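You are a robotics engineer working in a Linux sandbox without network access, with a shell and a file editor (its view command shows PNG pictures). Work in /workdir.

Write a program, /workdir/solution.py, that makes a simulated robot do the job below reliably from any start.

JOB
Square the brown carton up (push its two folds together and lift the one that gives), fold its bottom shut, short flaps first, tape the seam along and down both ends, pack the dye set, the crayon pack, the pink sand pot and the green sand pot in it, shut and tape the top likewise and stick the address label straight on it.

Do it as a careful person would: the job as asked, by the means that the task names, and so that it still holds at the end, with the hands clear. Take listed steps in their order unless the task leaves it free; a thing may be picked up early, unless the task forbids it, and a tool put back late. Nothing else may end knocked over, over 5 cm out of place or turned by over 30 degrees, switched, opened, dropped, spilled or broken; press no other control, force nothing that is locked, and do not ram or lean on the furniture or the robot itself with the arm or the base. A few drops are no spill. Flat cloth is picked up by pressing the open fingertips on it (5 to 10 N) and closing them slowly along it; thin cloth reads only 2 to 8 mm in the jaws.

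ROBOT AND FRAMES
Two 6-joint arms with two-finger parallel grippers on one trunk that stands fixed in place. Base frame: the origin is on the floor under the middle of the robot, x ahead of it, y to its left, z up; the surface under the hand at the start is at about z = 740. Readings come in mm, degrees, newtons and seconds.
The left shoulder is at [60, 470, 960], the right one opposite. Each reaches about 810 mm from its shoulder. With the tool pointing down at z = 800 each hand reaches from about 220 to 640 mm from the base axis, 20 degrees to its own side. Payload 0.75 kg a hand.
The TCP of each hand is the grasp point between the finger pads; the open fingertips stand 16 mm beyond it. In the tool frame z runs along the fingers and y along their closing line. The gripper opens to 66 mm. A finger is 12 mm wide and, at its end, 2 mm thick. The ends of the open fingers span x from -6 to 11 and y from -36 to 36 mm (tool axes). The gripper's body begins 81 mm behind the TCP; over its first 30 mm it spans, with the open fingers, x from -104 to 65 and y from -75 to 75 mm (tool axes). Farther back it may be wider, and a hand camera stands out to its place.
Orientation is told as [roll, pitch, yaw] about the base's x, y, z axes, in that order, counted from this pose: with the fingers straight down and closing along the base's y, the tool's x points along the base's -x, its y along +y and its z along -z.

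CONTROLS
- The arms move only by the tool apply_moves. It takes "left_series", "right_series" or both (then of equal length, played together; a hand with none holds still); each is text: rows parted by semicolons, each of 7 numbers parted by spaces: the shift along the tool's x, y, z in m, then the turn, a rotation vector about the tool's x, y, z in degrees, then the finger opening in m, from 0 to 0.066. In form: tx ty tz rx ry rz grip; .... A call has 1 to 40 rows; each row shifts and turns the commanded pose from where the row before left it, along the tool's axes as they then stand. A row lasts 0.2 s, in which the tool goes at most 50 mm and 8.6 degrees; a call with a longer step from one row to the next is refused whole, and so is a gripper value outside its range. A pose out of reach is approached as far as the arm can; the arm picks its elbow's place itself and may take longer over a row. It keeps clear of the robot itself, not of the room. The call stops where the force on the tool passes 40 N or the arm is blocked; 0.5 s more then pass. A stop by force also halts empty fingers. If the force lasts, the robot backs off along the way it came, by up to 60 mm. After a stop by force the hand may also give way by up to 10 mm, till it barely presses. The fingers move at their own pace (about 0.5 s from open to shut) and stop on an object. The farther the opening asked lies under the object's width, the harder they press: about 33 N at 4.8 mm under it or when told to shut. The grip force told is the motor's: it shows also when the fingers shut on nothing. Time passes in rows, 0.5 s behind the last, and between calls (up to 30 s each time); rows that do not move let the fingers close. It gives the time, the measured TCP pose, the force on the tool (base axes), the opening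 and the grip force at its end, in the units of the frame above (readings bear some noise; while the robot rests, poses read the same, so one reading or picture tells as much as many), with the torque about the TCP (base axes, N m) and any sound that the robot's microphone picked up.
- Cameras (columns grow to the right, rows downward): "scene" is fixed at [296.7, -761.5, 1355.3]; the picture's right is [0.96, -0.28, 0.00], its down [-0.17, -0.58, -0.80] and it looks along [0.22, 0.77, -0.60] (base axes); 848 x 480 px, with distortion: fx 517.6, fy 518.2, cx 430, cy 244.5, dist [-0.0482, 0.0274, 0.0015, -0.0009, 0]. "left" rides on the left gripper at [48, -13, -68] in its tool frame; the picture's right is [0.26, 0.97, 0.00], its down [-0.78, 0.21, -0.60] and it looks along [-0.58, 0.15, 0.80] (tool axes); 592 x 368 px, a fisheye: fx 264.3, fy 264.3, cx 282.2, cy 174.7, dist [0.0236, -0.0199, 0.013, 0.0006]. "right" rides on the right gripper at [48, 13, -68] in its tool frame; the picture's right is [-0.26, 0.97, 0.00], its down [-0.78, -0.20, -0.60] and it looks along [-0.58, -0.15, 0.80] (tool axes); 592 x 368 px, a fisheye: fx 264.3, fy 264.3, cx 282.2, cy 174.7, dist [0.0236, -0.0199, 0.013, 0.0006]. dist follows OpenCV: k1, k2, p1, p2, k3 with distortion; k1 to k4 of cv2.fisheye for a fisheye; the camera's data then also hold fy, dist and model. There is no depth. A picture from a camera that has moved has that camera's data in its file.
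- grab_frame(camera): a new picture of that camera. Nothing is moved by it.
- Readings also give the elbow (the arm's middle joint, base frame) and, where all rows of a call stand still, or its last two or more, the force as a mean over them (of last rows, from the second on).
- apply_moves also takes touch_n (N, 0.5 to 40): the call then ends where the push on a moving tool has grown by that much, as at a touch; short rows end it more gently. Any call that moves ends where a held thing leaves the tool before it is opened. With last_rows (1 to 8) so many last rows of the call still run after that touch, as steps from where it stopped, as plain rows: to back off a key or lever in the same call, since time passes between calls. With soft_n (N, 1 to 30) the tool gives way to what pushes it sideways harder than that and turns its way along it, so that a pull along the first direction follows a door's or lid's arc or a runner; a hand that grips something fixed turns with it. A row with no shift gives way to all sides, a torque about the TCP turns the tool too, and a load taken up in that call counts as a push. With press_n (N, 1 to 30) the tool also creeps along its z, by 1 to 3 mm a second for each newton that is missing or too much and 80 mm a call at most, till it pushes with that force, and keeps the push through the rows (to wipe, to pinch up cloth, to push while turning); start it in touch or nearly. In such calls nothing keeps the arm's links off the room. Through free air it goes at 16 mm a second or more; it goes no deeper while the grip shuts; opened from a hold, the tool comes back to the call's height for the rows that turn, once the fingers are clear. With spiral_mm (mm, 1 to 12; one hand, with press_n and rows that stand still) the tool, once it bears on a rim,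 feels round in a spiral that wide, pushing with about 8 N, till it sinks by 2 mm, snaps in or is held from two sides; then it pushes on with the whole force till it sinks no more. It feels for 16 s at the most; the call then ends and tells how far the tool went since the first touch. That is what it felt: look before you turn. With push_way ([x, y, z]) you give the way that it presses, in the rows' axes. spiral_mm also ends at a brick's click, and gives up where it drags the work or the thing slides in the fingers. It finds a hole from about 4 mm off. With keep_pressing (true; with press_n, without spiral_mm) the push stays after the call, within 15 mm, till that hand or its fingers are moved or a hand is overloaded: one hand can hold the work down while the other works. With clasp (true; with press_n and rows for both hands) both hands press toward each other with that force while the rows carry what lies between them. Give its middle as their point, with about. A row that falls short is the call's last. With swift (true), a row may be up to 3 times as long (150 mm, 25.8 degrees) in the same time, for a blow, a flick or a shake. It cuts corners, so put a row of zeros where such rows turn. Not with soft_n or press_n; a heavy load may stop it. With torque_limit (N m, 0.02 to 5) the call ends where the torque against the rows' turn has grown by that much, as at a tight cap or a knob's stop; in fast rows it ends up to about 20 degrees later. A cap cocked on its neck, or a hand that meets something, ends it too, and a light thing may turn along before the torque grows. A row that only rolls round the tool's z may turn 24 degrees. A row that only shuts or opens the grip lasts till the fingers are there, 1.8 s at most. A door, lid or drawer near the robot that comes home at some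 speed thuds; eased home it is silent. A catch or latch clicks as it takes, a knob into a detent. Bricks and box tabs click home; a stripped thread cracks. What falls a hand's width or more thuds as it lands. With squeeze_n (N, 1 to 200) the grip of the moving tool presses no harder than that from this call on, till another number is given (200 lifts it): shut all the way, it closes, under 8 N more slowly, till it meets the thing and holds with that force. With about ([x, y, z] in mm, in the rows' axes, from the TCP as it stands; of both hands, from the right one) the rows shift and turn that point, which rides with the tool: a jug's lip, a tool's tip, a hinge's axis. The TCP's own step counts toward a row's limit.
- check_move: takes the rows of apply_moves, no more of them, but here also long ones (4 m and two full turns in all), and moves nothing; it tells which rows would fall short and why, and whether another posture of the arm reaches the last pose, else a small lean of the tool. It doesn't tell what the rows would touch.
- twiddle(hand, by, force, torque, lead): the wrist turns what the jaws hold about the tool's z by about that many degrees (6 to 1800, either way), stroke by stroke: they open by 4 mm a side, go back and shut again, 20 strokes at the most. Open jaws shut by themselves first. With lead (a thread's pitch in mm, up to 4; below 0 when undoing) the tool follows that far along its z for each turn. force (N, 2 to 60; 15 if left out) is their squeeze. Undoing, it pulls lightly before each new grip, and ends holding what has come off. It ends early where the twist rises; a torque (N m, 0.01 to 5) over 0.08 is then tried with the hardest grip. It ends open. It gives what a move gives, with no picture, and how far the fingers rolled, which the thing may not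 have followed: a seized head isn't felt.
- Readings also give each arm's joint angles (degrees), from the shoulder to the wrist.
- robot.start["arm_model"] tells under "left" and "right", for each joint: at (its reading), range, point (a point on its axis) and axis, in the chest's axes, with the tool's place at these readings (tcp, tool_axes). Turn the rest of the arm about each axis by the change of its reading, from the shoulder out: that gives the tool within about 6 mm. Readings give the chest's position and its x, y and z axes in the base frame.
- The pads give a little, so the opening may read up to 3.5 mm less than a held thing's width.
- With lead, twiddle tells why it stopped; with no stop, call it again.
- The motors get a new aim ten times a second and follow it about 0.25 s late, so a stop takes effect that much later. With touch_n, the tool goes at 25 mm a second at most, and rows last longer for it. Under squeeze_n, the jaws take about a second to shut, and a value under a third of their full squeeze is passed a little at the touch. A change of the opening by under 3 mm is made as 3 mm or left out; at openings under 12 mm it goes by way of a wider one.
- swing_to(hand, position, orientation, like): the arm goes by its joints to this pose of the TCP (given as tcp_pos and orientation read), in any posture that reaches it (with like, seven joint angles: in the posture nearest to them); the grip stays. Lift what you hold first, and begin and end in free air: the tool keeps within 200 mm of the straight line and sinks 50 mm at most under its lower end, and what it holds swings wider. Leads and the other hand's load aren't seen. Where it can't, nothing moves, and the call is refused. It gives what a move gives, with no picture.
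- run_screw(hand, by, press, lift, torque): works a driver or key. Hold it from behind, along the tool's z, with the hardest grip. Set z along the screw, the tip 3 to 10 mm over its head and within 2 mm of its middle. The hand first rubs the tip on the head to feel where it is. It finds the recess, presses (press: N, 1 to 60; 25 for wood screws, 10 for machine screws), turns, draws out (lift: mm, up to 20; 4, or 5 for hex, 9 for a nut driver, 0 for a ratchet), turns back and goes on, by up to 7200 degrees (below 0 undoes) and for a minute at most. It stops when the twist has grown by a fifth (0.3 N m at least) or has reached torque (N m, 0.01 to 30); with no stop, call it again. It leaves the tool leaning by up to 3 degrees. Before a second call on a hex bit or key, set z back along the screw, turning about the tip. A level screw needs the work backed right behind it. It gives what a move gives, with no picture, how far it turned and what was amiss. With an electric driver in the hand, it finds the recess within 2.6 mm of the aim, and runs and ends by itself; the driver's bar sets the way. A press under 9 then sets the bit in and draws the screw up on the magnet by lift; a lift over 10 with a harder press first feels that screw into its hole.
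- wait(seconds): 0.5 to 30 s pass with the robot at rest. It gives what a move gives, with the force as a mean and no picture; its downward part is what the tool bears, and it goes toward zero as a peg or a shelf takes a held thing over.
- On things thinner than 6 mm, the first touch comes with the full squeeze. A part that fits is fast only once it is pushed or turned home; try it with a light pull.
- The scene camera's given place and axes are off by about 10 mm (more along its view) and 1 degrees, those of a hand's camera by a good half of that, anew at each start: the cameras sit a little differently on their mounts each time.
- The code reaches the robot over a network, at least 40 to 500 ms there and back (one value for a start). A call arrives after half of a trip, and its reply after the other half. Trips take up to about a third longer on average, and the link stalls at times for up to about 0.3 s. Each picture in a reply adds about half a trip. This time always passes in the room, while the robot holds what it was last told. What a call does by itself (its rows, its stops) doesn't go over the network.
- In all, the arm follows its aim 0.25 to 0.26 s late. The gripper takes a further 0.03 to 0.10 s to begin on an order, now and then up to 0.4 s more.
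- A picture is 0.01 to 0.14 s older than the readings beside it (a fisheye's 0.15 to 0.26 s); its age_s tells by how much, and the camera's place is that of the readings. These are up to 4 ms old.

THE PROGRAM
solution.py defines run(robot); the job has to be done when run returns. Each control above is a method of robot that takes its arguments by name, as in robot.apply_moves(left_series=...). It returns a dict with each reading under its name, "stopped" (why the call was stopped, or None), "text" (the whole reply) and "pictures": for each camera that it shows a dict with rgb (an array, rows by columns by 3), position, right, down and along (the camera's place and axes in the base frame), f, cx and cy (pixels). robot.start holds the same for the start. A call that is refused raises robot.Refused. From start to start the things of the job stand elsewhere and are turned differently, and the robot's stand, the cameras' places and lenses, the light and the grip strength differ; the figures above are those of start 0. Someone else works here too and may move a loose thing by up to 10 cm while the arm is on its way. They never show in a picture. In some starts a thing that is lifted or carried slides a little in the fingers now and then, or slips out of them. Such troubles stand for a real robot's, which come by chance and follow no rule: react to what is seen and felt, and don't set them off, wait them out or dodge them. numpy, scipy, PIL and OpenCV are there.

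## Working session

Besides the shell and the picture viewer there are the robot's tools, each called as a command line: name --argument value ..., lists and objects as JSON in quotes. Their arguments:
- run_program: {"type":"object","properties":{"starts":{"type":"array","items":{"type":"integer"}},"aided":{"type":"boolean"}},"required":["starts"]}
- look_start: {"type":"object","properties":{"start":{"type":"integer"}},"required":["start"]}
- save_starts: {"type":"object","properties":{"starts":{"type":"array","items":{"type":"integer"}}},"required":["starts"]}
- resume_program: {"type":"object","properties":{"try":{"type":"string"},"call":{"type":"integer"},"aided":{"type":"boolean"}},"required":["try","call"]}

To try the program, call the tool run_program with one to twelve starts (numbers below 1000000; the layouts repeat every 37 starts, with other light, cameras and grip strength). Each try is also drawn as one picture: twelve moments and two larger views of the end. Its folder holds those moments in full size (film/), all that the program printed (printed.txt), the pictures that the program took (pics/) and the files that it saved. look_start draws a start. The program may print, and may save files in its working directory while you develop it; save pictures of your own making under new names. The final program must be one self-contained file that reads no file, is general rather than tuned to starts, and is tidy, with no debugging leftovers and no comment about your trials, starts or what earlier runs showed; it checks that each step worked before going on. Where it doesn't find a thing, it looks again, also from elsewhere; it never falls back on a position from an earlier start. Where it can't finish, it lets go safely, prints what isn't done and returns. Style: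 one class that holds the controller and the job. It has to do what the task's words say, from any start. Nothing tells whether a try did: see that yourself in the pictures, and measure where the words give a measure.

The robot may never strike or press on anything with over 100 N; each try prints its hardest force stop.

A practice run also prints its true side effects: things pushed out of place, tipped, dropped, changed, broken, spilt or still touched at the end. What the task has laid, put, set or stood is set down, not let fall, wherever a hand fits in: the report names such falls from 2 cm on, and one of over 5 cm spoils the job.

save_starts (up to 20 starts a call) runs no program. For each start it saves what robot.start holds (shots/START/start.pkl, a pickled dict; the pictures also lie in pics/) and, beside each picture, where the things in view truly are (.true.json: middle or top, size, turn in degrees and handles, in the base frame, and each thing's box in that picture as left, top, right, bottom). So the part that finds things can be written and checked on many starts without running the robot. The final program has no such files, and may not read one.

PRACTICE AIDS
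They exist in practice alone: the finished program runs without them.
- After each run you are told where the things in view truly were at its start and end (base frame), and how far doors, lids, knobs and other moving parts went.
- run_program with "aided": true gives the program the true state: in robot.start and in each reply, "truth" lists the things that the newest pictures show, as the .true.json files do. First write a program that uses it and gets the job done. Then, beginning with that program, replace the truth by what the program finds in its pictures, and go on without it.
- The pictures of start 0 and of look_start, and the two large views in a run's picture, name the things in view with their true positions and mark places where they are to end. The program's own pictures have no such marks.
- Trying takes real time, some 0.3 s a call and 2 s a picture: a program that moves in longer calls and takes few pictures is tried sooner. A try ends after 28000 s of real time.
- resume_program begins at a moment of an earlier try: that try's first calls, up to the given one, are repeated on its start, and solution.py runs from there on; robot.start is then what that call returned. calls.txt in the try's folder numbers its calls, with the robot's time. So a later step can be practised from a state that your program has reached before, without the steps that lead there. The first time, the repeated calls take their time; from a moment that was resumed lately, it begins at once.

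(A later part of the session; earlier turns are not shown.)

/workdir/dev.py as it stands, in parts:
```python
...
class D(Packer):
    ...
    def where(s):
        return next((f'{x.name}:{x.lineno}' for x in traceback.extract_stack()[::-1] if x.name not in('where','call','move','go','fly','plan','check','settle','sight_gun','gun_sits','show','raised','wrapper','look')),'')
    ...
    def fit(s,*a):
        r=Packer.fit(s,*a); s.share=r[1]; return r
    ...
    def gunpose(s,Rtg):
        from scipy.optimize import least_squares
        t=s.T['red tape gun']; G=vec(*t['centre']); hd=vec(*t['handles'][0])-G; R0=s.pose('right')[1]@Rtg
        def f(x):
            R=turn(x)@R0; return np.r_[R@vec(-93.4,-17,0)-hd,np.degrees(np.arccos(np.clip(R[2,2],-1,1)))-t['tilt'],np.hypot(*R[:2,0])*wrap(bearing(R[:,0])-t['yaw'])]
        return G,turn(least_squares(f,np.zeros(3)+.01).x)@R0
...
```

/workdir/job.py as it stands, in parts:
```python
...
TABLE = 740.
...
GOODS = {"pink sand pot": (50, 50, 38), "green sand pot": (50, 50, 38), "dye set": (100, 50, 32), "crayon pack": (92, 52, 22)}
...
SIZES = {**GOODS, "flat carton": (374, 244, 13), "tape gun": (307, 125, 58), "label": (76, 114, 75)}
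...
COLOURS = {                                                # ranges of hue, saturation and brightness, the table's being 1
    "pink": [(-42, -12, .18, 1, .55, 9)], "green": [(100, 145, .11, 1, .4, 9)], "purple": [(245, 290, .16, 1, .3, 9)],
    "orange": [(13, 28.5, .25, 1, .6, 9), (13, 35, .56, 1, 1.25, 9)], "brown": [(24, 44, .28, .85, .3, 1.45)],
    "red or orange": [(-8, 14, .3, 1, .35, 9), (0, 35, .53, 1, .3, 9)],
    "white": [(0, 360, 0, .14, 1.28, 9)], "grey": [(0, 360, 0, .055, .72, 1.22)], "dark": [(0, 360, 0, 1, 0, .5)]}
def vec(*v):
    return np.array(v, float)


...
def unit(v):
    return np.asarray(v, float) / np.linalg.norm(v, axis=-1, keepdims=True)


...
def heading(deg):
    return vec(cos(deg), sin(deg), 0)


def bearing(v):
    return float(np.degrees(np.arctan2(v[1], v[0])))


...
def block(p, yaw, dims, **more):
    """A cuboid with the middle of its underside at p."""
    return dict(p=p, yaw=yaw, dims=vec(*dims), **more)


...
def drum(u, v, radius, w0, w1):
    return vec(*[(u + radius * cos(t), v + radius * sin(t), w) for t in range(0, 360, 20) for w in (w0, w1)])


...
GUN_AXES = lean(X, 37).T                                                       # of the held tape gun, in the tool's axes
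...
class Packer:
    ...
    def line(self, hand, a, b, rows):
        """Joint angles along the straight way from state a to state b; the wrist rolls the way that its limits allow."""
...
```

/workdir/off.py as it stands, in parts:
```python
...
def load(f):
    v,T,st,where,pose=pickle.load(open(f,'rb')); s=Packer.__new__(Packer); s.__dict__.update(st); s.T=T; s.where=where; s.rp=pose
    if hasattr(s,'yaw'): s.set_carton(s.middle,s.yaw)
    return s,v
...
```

```bash
cd /workdir && cat sweep.py | head -30; python3 - <<'EOF'
from dev import *
for n in range(12):
    T,e=pickle.load(open(f'lay/{n}.pkl','rb')); st=pickle.load(open(f'shots/{n}/start.pkl','rb'))
    print(n,e,T['tape gun']['p'][:2],vec(*st['pictures']['scene']['position']),e-T['tape gun']['p'][:2])
EOF
```

```text
import sys,os; sys.path.insert(0,'/workdir')
from dry import *
from dev import *
from multiprocessing import Pool
import io,contextlib
def fresh():
    s=D(Mock('9')); s.W=set(); s.things={'tape gun':block(vec(440,-560,TABLE),10,SIZES['tape gun'])}; s.gun_home=s.things['tape gun']; return s
def tr(s,f):
    e=io.StringIO()
    try:
        with contextlib.redirect_stderr(e): f()
    except RuntimeError as x:
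        import traceback; s.W.add('FAIL@'+[x.name for x in traceback.extract_tb(x.__traceback__) if x.name not in('move','go','fly','plan','arc','line','route','<dictcomp>')][-1]+str(x)[3:9])
    if e.getvalue(): s.W.add('AIM')
def station(a):
    x,y,yaw=a; W=set()
    for side in('bottom','top'):
        for st in ('shut','tape'):
            s=fresh(); s.set_carton(vec(x,y),yaw); s.station=(s.middle,yaw)
            tr(s,lambda:getattr(s,st)(side)); W|={side[0]+':'+w for w in s.W}
    s=fresh(); s.set_carton(vec(x,y),yaw); tr(s,lambda:s.turn_over(s.middle)); W|=s.W
    return a,W
def flat(a):
    x,y,yaw=a; s=fresh(); s.set_carton(vec(x,y,0)-75*heading(yaw),yaw); tr(s,s.square_up); tr(s,lambda:s.find_carton('lying',45))
    tr(s,lambda:s.stand_up(45,vec(378,-5,0)+120*heading(-82),-82)); tr(s,lambda:s.find_carton('standing',45)); tr(s,lambda:s.lock_square(120))
    return a,s.W
if __name__=='__main__':
    R=Pool(2).map(eval(sys.argv[2]),eval(sys.argv[1])); common=set.intersection(*[w for _,w in R]); print('ALL',sorted(common))
    for a,W in R: print(a,'; '.join(sorted(W-common)).replace('HANDS NEAR','HN').replace('left','l').replace('right','r').replace('STRETCHED','STR').replace('find_carton','fc').replace('tape_half','th').replace('spin_carton','spin'))
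0 [275. 455.] [ 494. -546.] [ 296.7 -761.5 1355.3] [-219. 1001.]
1 [225. 450.] [ 444. -546.] [-363.3  852.8 2031. ] [-219.  996.]
2 [230. 390.] [ 444. -596.] [ 357.1 -806.2 1475.2] [-214.  986.]
3 [230. 345.] [ 444. -646.] [ 341.6 -835.1 1582.7] [-214.  991.]
4 [220. 405.] [ 444. -596.] [  85.   659.7 1871.8] [-224. 1001.]
5 [275. 495.] [ 494. -496.] [ 378.2  743.6 1471.6] [-219.  991.]
6 [275. 450.] [ 494. -546.] [ 131.7 -572.1 1467.3] [-219.  996.]
7 [220. 545.] [ 444. -446.] [ 308.  -787.8 1369.8] [-224.  991.]
8 [230. 445.] [ 444. -546.] [ 346.2 -655.5 1554.2] [-214.  991.]
9 [235. 495.] [ 444. -496.] [ 186.  -647.7 1443.7] [-209.  991.]
10 [175. 400.] [ 394. -596.] [ 230.2 -999.6 1858.4] [-219.  996.]
11 [190. 400.] [ 394. -596.] [-312.1  476.6 1775.5] [-204.  996.]
```

```bash
cd /workdir && export OMP_NUM_THREADS=1 && cat > mklay.py <<'EOF'
"""layouts 12..36 for dry runs, from the saved starts' truth (dev only)"""
from dev import *
import json
def proj(c,P):
    A=np.column_stack([c[k] for k in('right','down','along')]); Q=(P-c['position'])@A; x=Q[...,:2]/np.maximum(Q[...,2:],1); r=(x**2).sum(-1,keepdims=True); d=c['dist']
    return x*(1+d[0]*np.minimum(r,1.5)+d[1]*np.minimum(r,1.5)**2)*c['f']+(c['cx'],c['cy'])
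for n in range(37):
    st=pickle.load(open(f'shots/{n}/start.pkl','rb')); c=st['pictures']['scene']; T={}
    for cam in('scene','left','right'):
        for t in json.load(open(f'shots/{n}/pics/000_{cam}.true.json'))['things']:
            k=t['name']
            if k=='sand pot': k+=' 1' if 'sand pot 0' in T and T['sand pot 0']['centre']!=t['centre'] else ' 0'
            T[k]=t
    im=np.float32(c['rgb']); S=lambda P:cv2.remap(im,np.float32(proj(c,P))[None],None,1,borderValue=(np.nan,)*3)[0]
    g=np.nanmedian(S(vec(*[(x,y,740) for x in range(350,700,10) for y in range(-450,300,10)])),0)
    like=lambda P:np.where(np.isnan(S(P)[:,0]),np.nan,np.abs(S(P)/g-1).max(1)<.18)
    def sc(P,d): return np.nansum(like(P+d)-like(P-d))
    dx=max((sc(vec(*[(225+d,y,740) for y in range(-500,330,5)]),18*X),d) for d in(-50,0,50,100))
    dy=max((sc(vec(*[(x,450+d,740) for x in range(250+dx[1],800,4)]),-18*Y),d) for d in(-100,-50,0,50,100))
    if n<12: print(n,dx,dy,pickle.load(open(f'lay/{n}.pkl','rb'))[1]-(225,450)); continue
    B=lambda k,name:block(vec(*T[k]['centre'][:2],TABLE),T[k]['yaw'],SIZES[name])
    th={'pink sand pot':B('sand pot 0','pink sand pot'),'green sand pot':B('sand pot 1','green sand pot'),'dye set':B('dye set','dye set'),'crayon pack':B('crayon pack','crayon pack'),'label':B('address label','label')}
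    if 'brown carton' in T: f=B('brown carton','flat carton'); f['p']+=75*heading(f['yaw'])
    else:
        w,b=(vec(*T[f'brown carton {k} wall']['centre'][:2],TABLE) for k in('left','back')); f=block(w+110*unit(b-w),bearing(b-w),SIZES['flat carton'])
    th['flat carton']=f; th['tape gun']=block(vec(450+dx[1],-546+dy[1],TABLE),10,SIZES['tape gun'])
    pickle.dump((th,vec(225+dx[1],450+dy[1])),open(f'lay/{n}.pkl','wb')); print(n,dx,dy,f['p'][:2],round(f['yaw']),'goods y max',max(th[k]['p'][1] for k in GOODS),'x min',min(th[k]['p'][0] for k in GOODS))
EOF
python3 mklay.py 2>&1 | sed 's/np.float64//g'
```

```text
0 ((23.0), 0) ((67.0), 50) [50.  5.]
1 ((64.0), 100) ((1.0), 100) [0. 0.]
2 ((114.0), 0) ((92.0), 100) [  5. -60.]
3 ((20.0), 100) ((15.0), -50) [   5. -105.]
4 ((46.0), -50) ((7.0), -50) [ -5. -45.]
5 ((70.0), 50) ((24.0), -50) [50. 45.]
6 ((15.0), 100) ((29.0), 100) [50.  0.]
7 ((12.0), 100) ((7.0), 0) [-5. 95.]
8 ((62.0), 0) ((27.0), -100) [ 5. -5.]
9 ((66.0), -50) ((62.0), 50) [10. 45.]
10 ((51.0), 0) ((66.0), 100) [-50. -50.]
11 ((22.0), 0) ((2.0), 100) [-35. -50.]
12 ((105.0), -50) ((78.0), -50) [ 392.9 -265.4] -84 goods y max 101.0 x min 240.0
13 ((52.0), -50) ((142.0), 0) [ 339.7 -160. ] -91 goods y max 319.0 x min 307.0
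14 ((29.0), 100) ((0.0), 100) [ 485.3 -262.6] -79 goods y max 236.0 x min 358.0
15 ((0.0), 100) ((0.0), 100) [ 460. -100.] -90 goods y max 333.0 x min 365.0
16 ((63.0), 0) ((41.0), 50) [ 384.8 -190.8] -94 goods y max 337.0 x min 288.0
17 ((51.0), 50) ((0.0), 100) [ 381.4 -213.3] -82 goods y max 223.0 x min 325.0
18 ((29.0), 50) ((0.0), 100) [ 368.9 -333.4] -97 goods y max 220.0 x min 337.0
19 ((34.0), 0) ((17.0), -100) [ 446.9 -280.2] -107 goods y max 193.0 x min 305.0
20 ((11.0), 100) ((4.0), -50) [ 476.3 -177.5] -96 goods y max 293.0 x min 290.0
21 ((60.0), -50) ((41.0), 100) [ 524.5 -283.7] -85 goods y max 101.0 x min 325.0
22 ((98.0), 0) ((52.0), 0) [ 431.3 -227. ] -67 goods y max 331.0 x min 323.0
23 ((22.0), 50) ((-1.0), -50) [ 410. -200.] -90 goods y max 276.0 x min 263.0
24 ((89.0), 0) ((24.0), -50) [ 357.9 -311.4] -97 goods y max 233.0 x min 299.0
25 ((16.0), 50) ((10.0), 0) [ 458.9 -285.2] -56 goods y max 256.0 x min 297.0
26 ((57.0), 50) ((0.0), 100) [ 494.  -334.8] -63 goods y max 203.0 x min 360.0
27 ((74.0), -50) ((19.0), -100) [ 438.6 -259. ] -88 goods y max 305.0 x min 353.0
28 ((48.0), -50) ((66.0), -50) [ 389.5 -212.7] -85 goods y max 244.0 x min 303.0
29 ((72.0), -50) ((35.0), -50) [ 410. -150.] -90 goods y max 195.0 x min 303.0
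30 ((31.0), 0) ((103.0), 50) [ 473.7 -307.5] -84 goods y max 233.0 x min 408.0
31 ((61.0), 0) ((16.0), -100) [ 510. -200.] -90 goods y max 277.0 x min 407.0
32 ((2.0), 0) ((0.0), 100) [ 396.5 -172.7] -95 goods y max 230.0 x min 289.0
33 ((4.0), 100) ((45.0), 100) [ 542.  -293.4] -55 goods y max 227.0 x min 326.0
34 ((35.0), -50) ((78.0), 0) [ 398.6 -230.4] -78 goods y max 346.0 x min 390.0
35 ((56.0), -50) ((105.0), -50) [ 390.7 -207.1] -74 goods y max 221.0 x min 260.0
36 ((99.0), 0) ((27.0), 0) [ 410. -200.] -90 goods y max 287.0 x min 272.0
```

```bash
cd /workdir && export OMP_NUM_THREADS=1 && python3 - <<'EOF'
from dev import *
L={n:pickle.load(open(f'lay/{n}.pkl','rb')) for n in range(37)}
def m(T): return (T['label']['p']+T['flat carton']['p']+2*np.mean([T[k]['p'] for k in GOODS],0))[:2]/4
base=np.mean([m(L[n][0])-np.round((L[n][1]-(225,450))/50)*50 for n in range(12)],0); print(base)
for n in range(37):
    T,e=L[n]; d=np.round((m(T)-base)/50)*50; d[0]=min(d[0],(min(T[k]['p'][0] for k in GOODS)-260)//50*50); d[1]=max(d[1],-100)
    if n<12: print(n,d,np.round((e-(225,450))/50)*50,end=' | ')
    else:
        T['tape gun']['p']=vec(450+d[0],-546+d[1],TABLE); pickle.dump((T,vec(225,450)+d),open(f'lay/{n}.pkl','wb')); print(n,d,end=' | ')
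EOF
time JIT=1 python3 plan.py 9 $(seq 12 23)
```

```text
[443.6  69.8]
0 [50. 50.] [50.  0.] | 1 [ 0. -0.] [0. 0.] | 2 [  0. -50.] [  0. -50.] | 3 [   0. -100.] [   0. -100.] | 4 [ 50. -50.] [ -0. -50.] | 5 [50.  0.] [50. 50.] | 6 [50.  0.] [50.  0.] | 7 [ -0. 100.] [ -0. 100.] | 8 [-0. -0.] [ 0. -0.] | 9 [ 0. 50.] [ 0. 50.] | 10 [-50. -50.] [-50. -50.] | 11 [-50. -50.] [-50. -50.] | 12 [ -50. -100.] | 13 [-50.  50.] | 14 [ 50. -50.] | 15 [ 50. 100.] | 16 [-0.  0.] | 17 [ -0. -50.] | 18 [ -0. -50.] | 19 [   0. -100.] | 20 [0. 0.] | 21 [  50. -100.] | 22 [0. 0.] | 23 [-0. -0.] | 24 [ -50. -100.] | 25 [  -0. -100.] | 26 [ 100. -100.] | 27 [ 0. -0.] | 28 [  0. -50.] | 29 [ 0. -0.] | 30 [  50. -100.] | 31 [100.  -0.] | 32 [ 0. -0.] | 33 [  50. -100.] | 34 [50. -0.] | 35 [-50.  -0.] | 36 [-0. -0.] | 12 PLACE [ 392.9 -265.4  -83.8] -> [ 420. -180.  -83.] STATION [380. -40.   0.] 60 parks 5 15s left SINGULAR@turn_over; right LIMIT@put_gun; right LIMIT@stand_up
13 PLACE [ 339.7 -160.   -91. ] -> [ 400. -120.  -83.] STATION [350. -10.   0.] 10 parks 3 14s FAIL@hover left ; left DECK@spin_carton; left LIMIT@turn_over; left SINGULAR@turn_over; right DECK@spin_carton; right DECK@stand_up; right SINGULAR@drag; right SINGULAR@put_gun
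14 PLACE [ 485.3 -262.6  -79. ] -> [ 440. -180.  -90.] STATION [380. -10.   0.] 30 parks 4 10s FAIL@bring left 
15 PLACE [ 460. -100.  -90.] -> [440. -40. -90.] STATION [380. -10.   0.] 30 parks 3 14s left LIMIT@turn_over; left SINGULAR@stick_label; left SINGULAR@turn_over; right SINGULAR@put_gun; right SINGULAR@take_gun
16 PLACE [ 384.8 -190.8  -94. ] -> [ 400. -140.  -90.] STATION [370. -20.   0.] 30 parks 2 12s right DECK@dab; right DECK@stand_up; right DECK@tape_half; right LIMIT@put_gun
17 PLACE [ 381.4 -213.3  -82. ] -> [ 440. -180.  -90.] STATION [380. -10.   0.] 30 parks 1 7s FAIL@checkis no ; FAIL@hover left 
18 PLACE [ 368.9 -333.4  -97. ] -> [ 420. -180.  -83.] STATION [380. -50.   0.] 70 parks 4 10s FAIL@bring left 
19 PLACE [ 446.9 -280.2 -107. ] -> [ 440. -180.  -90.] STATION [380. -10.   0.] 30 parks 5 14s left DECK@spin_carton
20 PLACE [ 476.3 -177.5  -95.6] -> [ 440. -140.  -90.] STATION [380. -10.   0.] 30 parks 2 12s FAIL@hover right; right DECK@dab; right DECK@tape_half
21 PLACE [ 524.5 -283.7  -85. ] -> [ 440. -180.  -90.] STATION [380. -10.   0.] 30 parks 4 9s FAIL@bring left 
22 PLACE [ 431.3 -227.   -67. ] -> [ 420. -140.  -90.] STATION [380. -10.   0.] 30 parks 3 13s left LIMIT@turn_over; left SINGULAR@stick_label; left SINGULAR@turn_over
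23 PLACE [ 410. -200.  -90.] -> [ 420. -140.  -83.] STATION [380. -10.   0.] 30 parks 3 8s FAIL@checkd gets; FAIL@hover left ; left LIMIT@turn_over; left SINGULAR@turn_over
real	1m15.477s
user	2m18.595s
sys	0m0.120s
```

```bash
cd /workdir && export OMP_NUM_THREADS=1 && JIT=1 python3 plan.py 1 3 11 17 23 12 24 25 26 33 | cut -c1-150
```

```text
3 PLACE [ 473.3 -316.   -67. ] -> [ 420. -180.  -90.] STATION [380. -10.   0.] 30 parks 4 4s 
11 PLACE [ 374.8 -255.9  -57. ] -> [ 380. -200.  -90.] STATION [350. -50.   0.] 50 parks 4 5s FAIL@checkis no 
17 PLACE [ 381.4 -213.3  -82. ] -> [ 440. -180.  -90.] STATION [380. -10.   0.] 30 parks 1 2s FAIL@checkis no 
23 PLACE [ 410. -200.  -90.] -> [ 420. -140.  -83.] STATION [380. -10.   0.] 30 parks 3 4s FAIL@checkd gets
12 PLACE [ 392.9 -265.4  -83.8] -> [ 420. -180.  -83.] STATION [380. -40.   0.] 60 parks 5 5s 
24 PLACE [ 357.9 -311.4  -97. ] -> [ 400. -180.  -83.] STATION [350. -50.   0.] 50 parks 2 3s FAIL@checkis no 
25 PLACE [ 458.9 -285.2  -56. ] -> [ 400. -200.  -83.] STATION [350. -50.   0.] 50 parks 4 4s 
26 PLACE [ 494.  -334.8  -63. ] -> [ 440. -180.  -90.] STATION [410. -10.   0.] 50 parks 1 2s FAIL@checkis no 
33 PLACE [ 542.  -293.4  -55. ] -> [ 420. -180.  -83.] STATION [370. -10.   0.] 30 parks 4 4s 
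```

View /workdir/v/a.png

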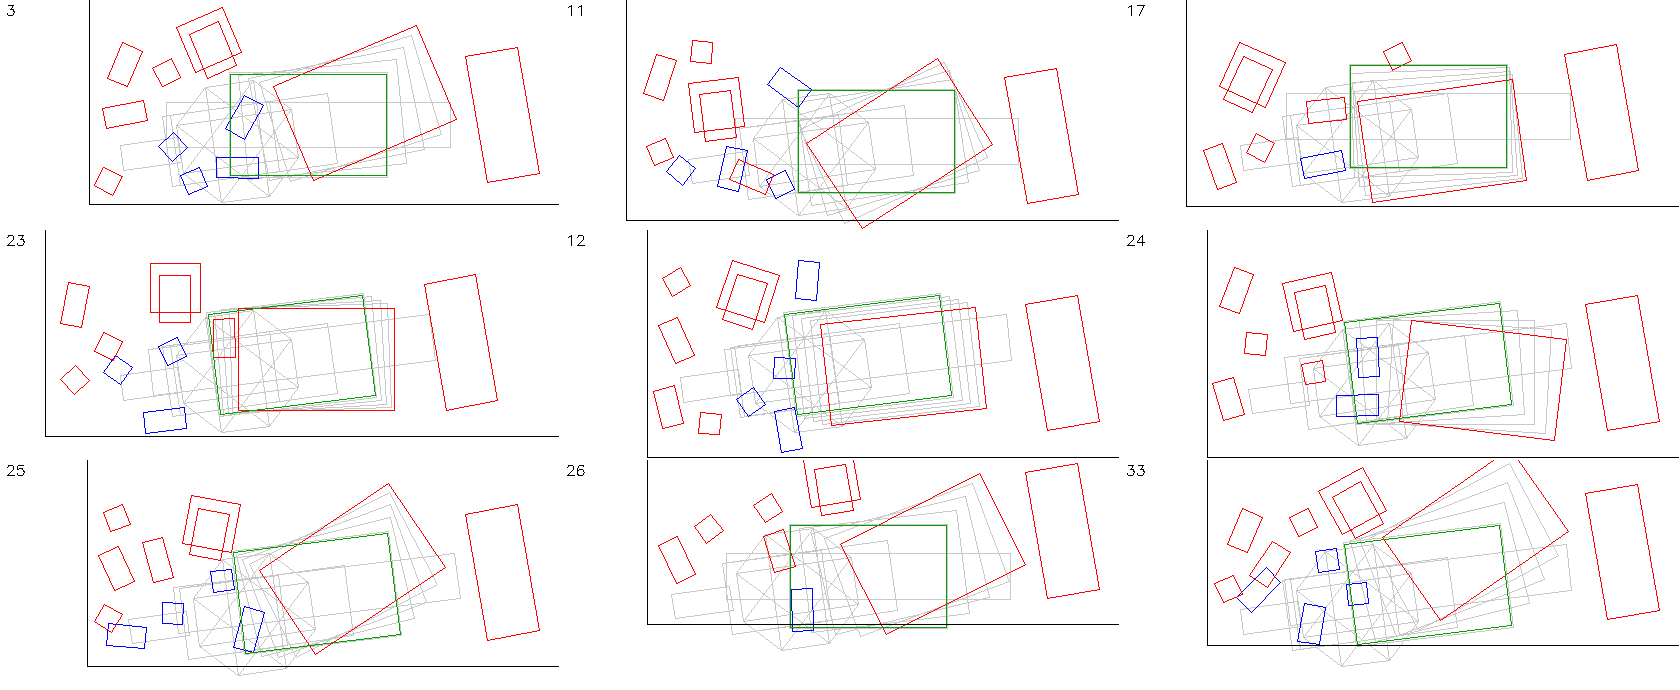

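```bash
cd /workdir && export OMP_NUM_THREADS=1 && python3 - <<'EOF'
from dev import *
def proj(c,P):
    A=np.column_stack([c[k] for k in('right','down','along')]); Q=(P-c['position'])@A; x=Q[...,:2]/np.maximum(Q[...,2:],1); r=np.minimum((x**2).sum(-1,keepdims=True),1.5); d=c['dist']
    return x*(1+d[0]*r+d[1]*r**2)*c['f']+(c['cx'],c['cy'])
I=[]
for n in range(37):
    c=pickle.load(open(f'shots/{n}/start.pkl','rb'))['pictures']['scene']
    G=np.stack(np.broadcast_arrays(np.arange(950,150,-6)[:,None],np.arange(620,-400,-6),740.),-1)
    im=cv2.remap(c['rgb'][...,::-1].copy(),np.float32(proj(c,G)),None,1); cv2.putText(im,str(n),(2,12),0,.45,(0,255,255))
    cv2.line(im,(0,(950-700)//6),(170,(950-700)//6),(0,0,255)); cv2.line(im,(103,0),(103,133),(0,0,255)); I.append(im)
I+=[I[0]*0]*3; cv2.imwrite('v/a.png',np.vstack([np.hstack(I[k:k+8]) for k in range(0,40,8)]))
EOF
python3 - <<'EOF'
from off import *
COLOURS['tape']=[(10,40,.42,1,.12,1.8)]
F=[f for k in ('082_start0','082_start1','082_start6','082_start8','081_start0','081_start7','080_start8','080_start9') for f in sorted(glob.glob(f'runs/{k}/*_left.pkl'))]
for f in F:
    s,v=load(f)
    if not s.where.startswith('tape_half'): continue
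    p,R=s.rp; G=R@GUN_AXES
    if abs(G[2,0])<.8 or (p+G@vec(182,-33,20)-s.middle)@s.a<138: continue
    parts=[drum(0,0,12.5,-24,24),drum(-108.5,58.5,50,-24,24),np.vstack([drum(0,0,10,-24,24),drum(-71,88,1,-24,24)])]
    (u,w),sh=s.fit([v],'tape',lambda u,w:[p+(P+(u,-33,w))@G.T for P in parts],(182,20),(2,2))
    c,Q=gunpose(s); print(f[5:-9],'%.0f %.0f  %.2f'%(u,w,sh),'true',G.T@(c+Q@vec(141,-50,0)-p))
EOF
```

```text
082_start0/176 180 14  0.87 true [183.6 -31.2  17.3]
082_start0/234 181 15  0.86 true [183.7 -31.7  18.8]
082_start0/409 178 27  0.87 true [180.7 -30.5  27.6]
082_start0/472 179 13  0.86 true [181.2 -33.7  13. ]
082_start1/179 182 28  0.78 true [178.  -22.6  34.2]
082_start1/238 181 30  0.83 true [177.4 -22.4  36.6]
082_start6/190 182 17  0.87 true [182.2 -33.   18.7]
082_start6/248 182 18  0.84 true [182.6 -33.4  18. ]
082_start8/193 176 16  0.86 true [178.4 -38.   17. ]
082_start8/248 180 22  0.82 true [183.1 -37.3  24.9]
081_start0/181 180 21  0.88 true [181.3 -33.4  21.8]
081_start7/170 176 26  0.85 true [177.8 -36.2  21.7]
```

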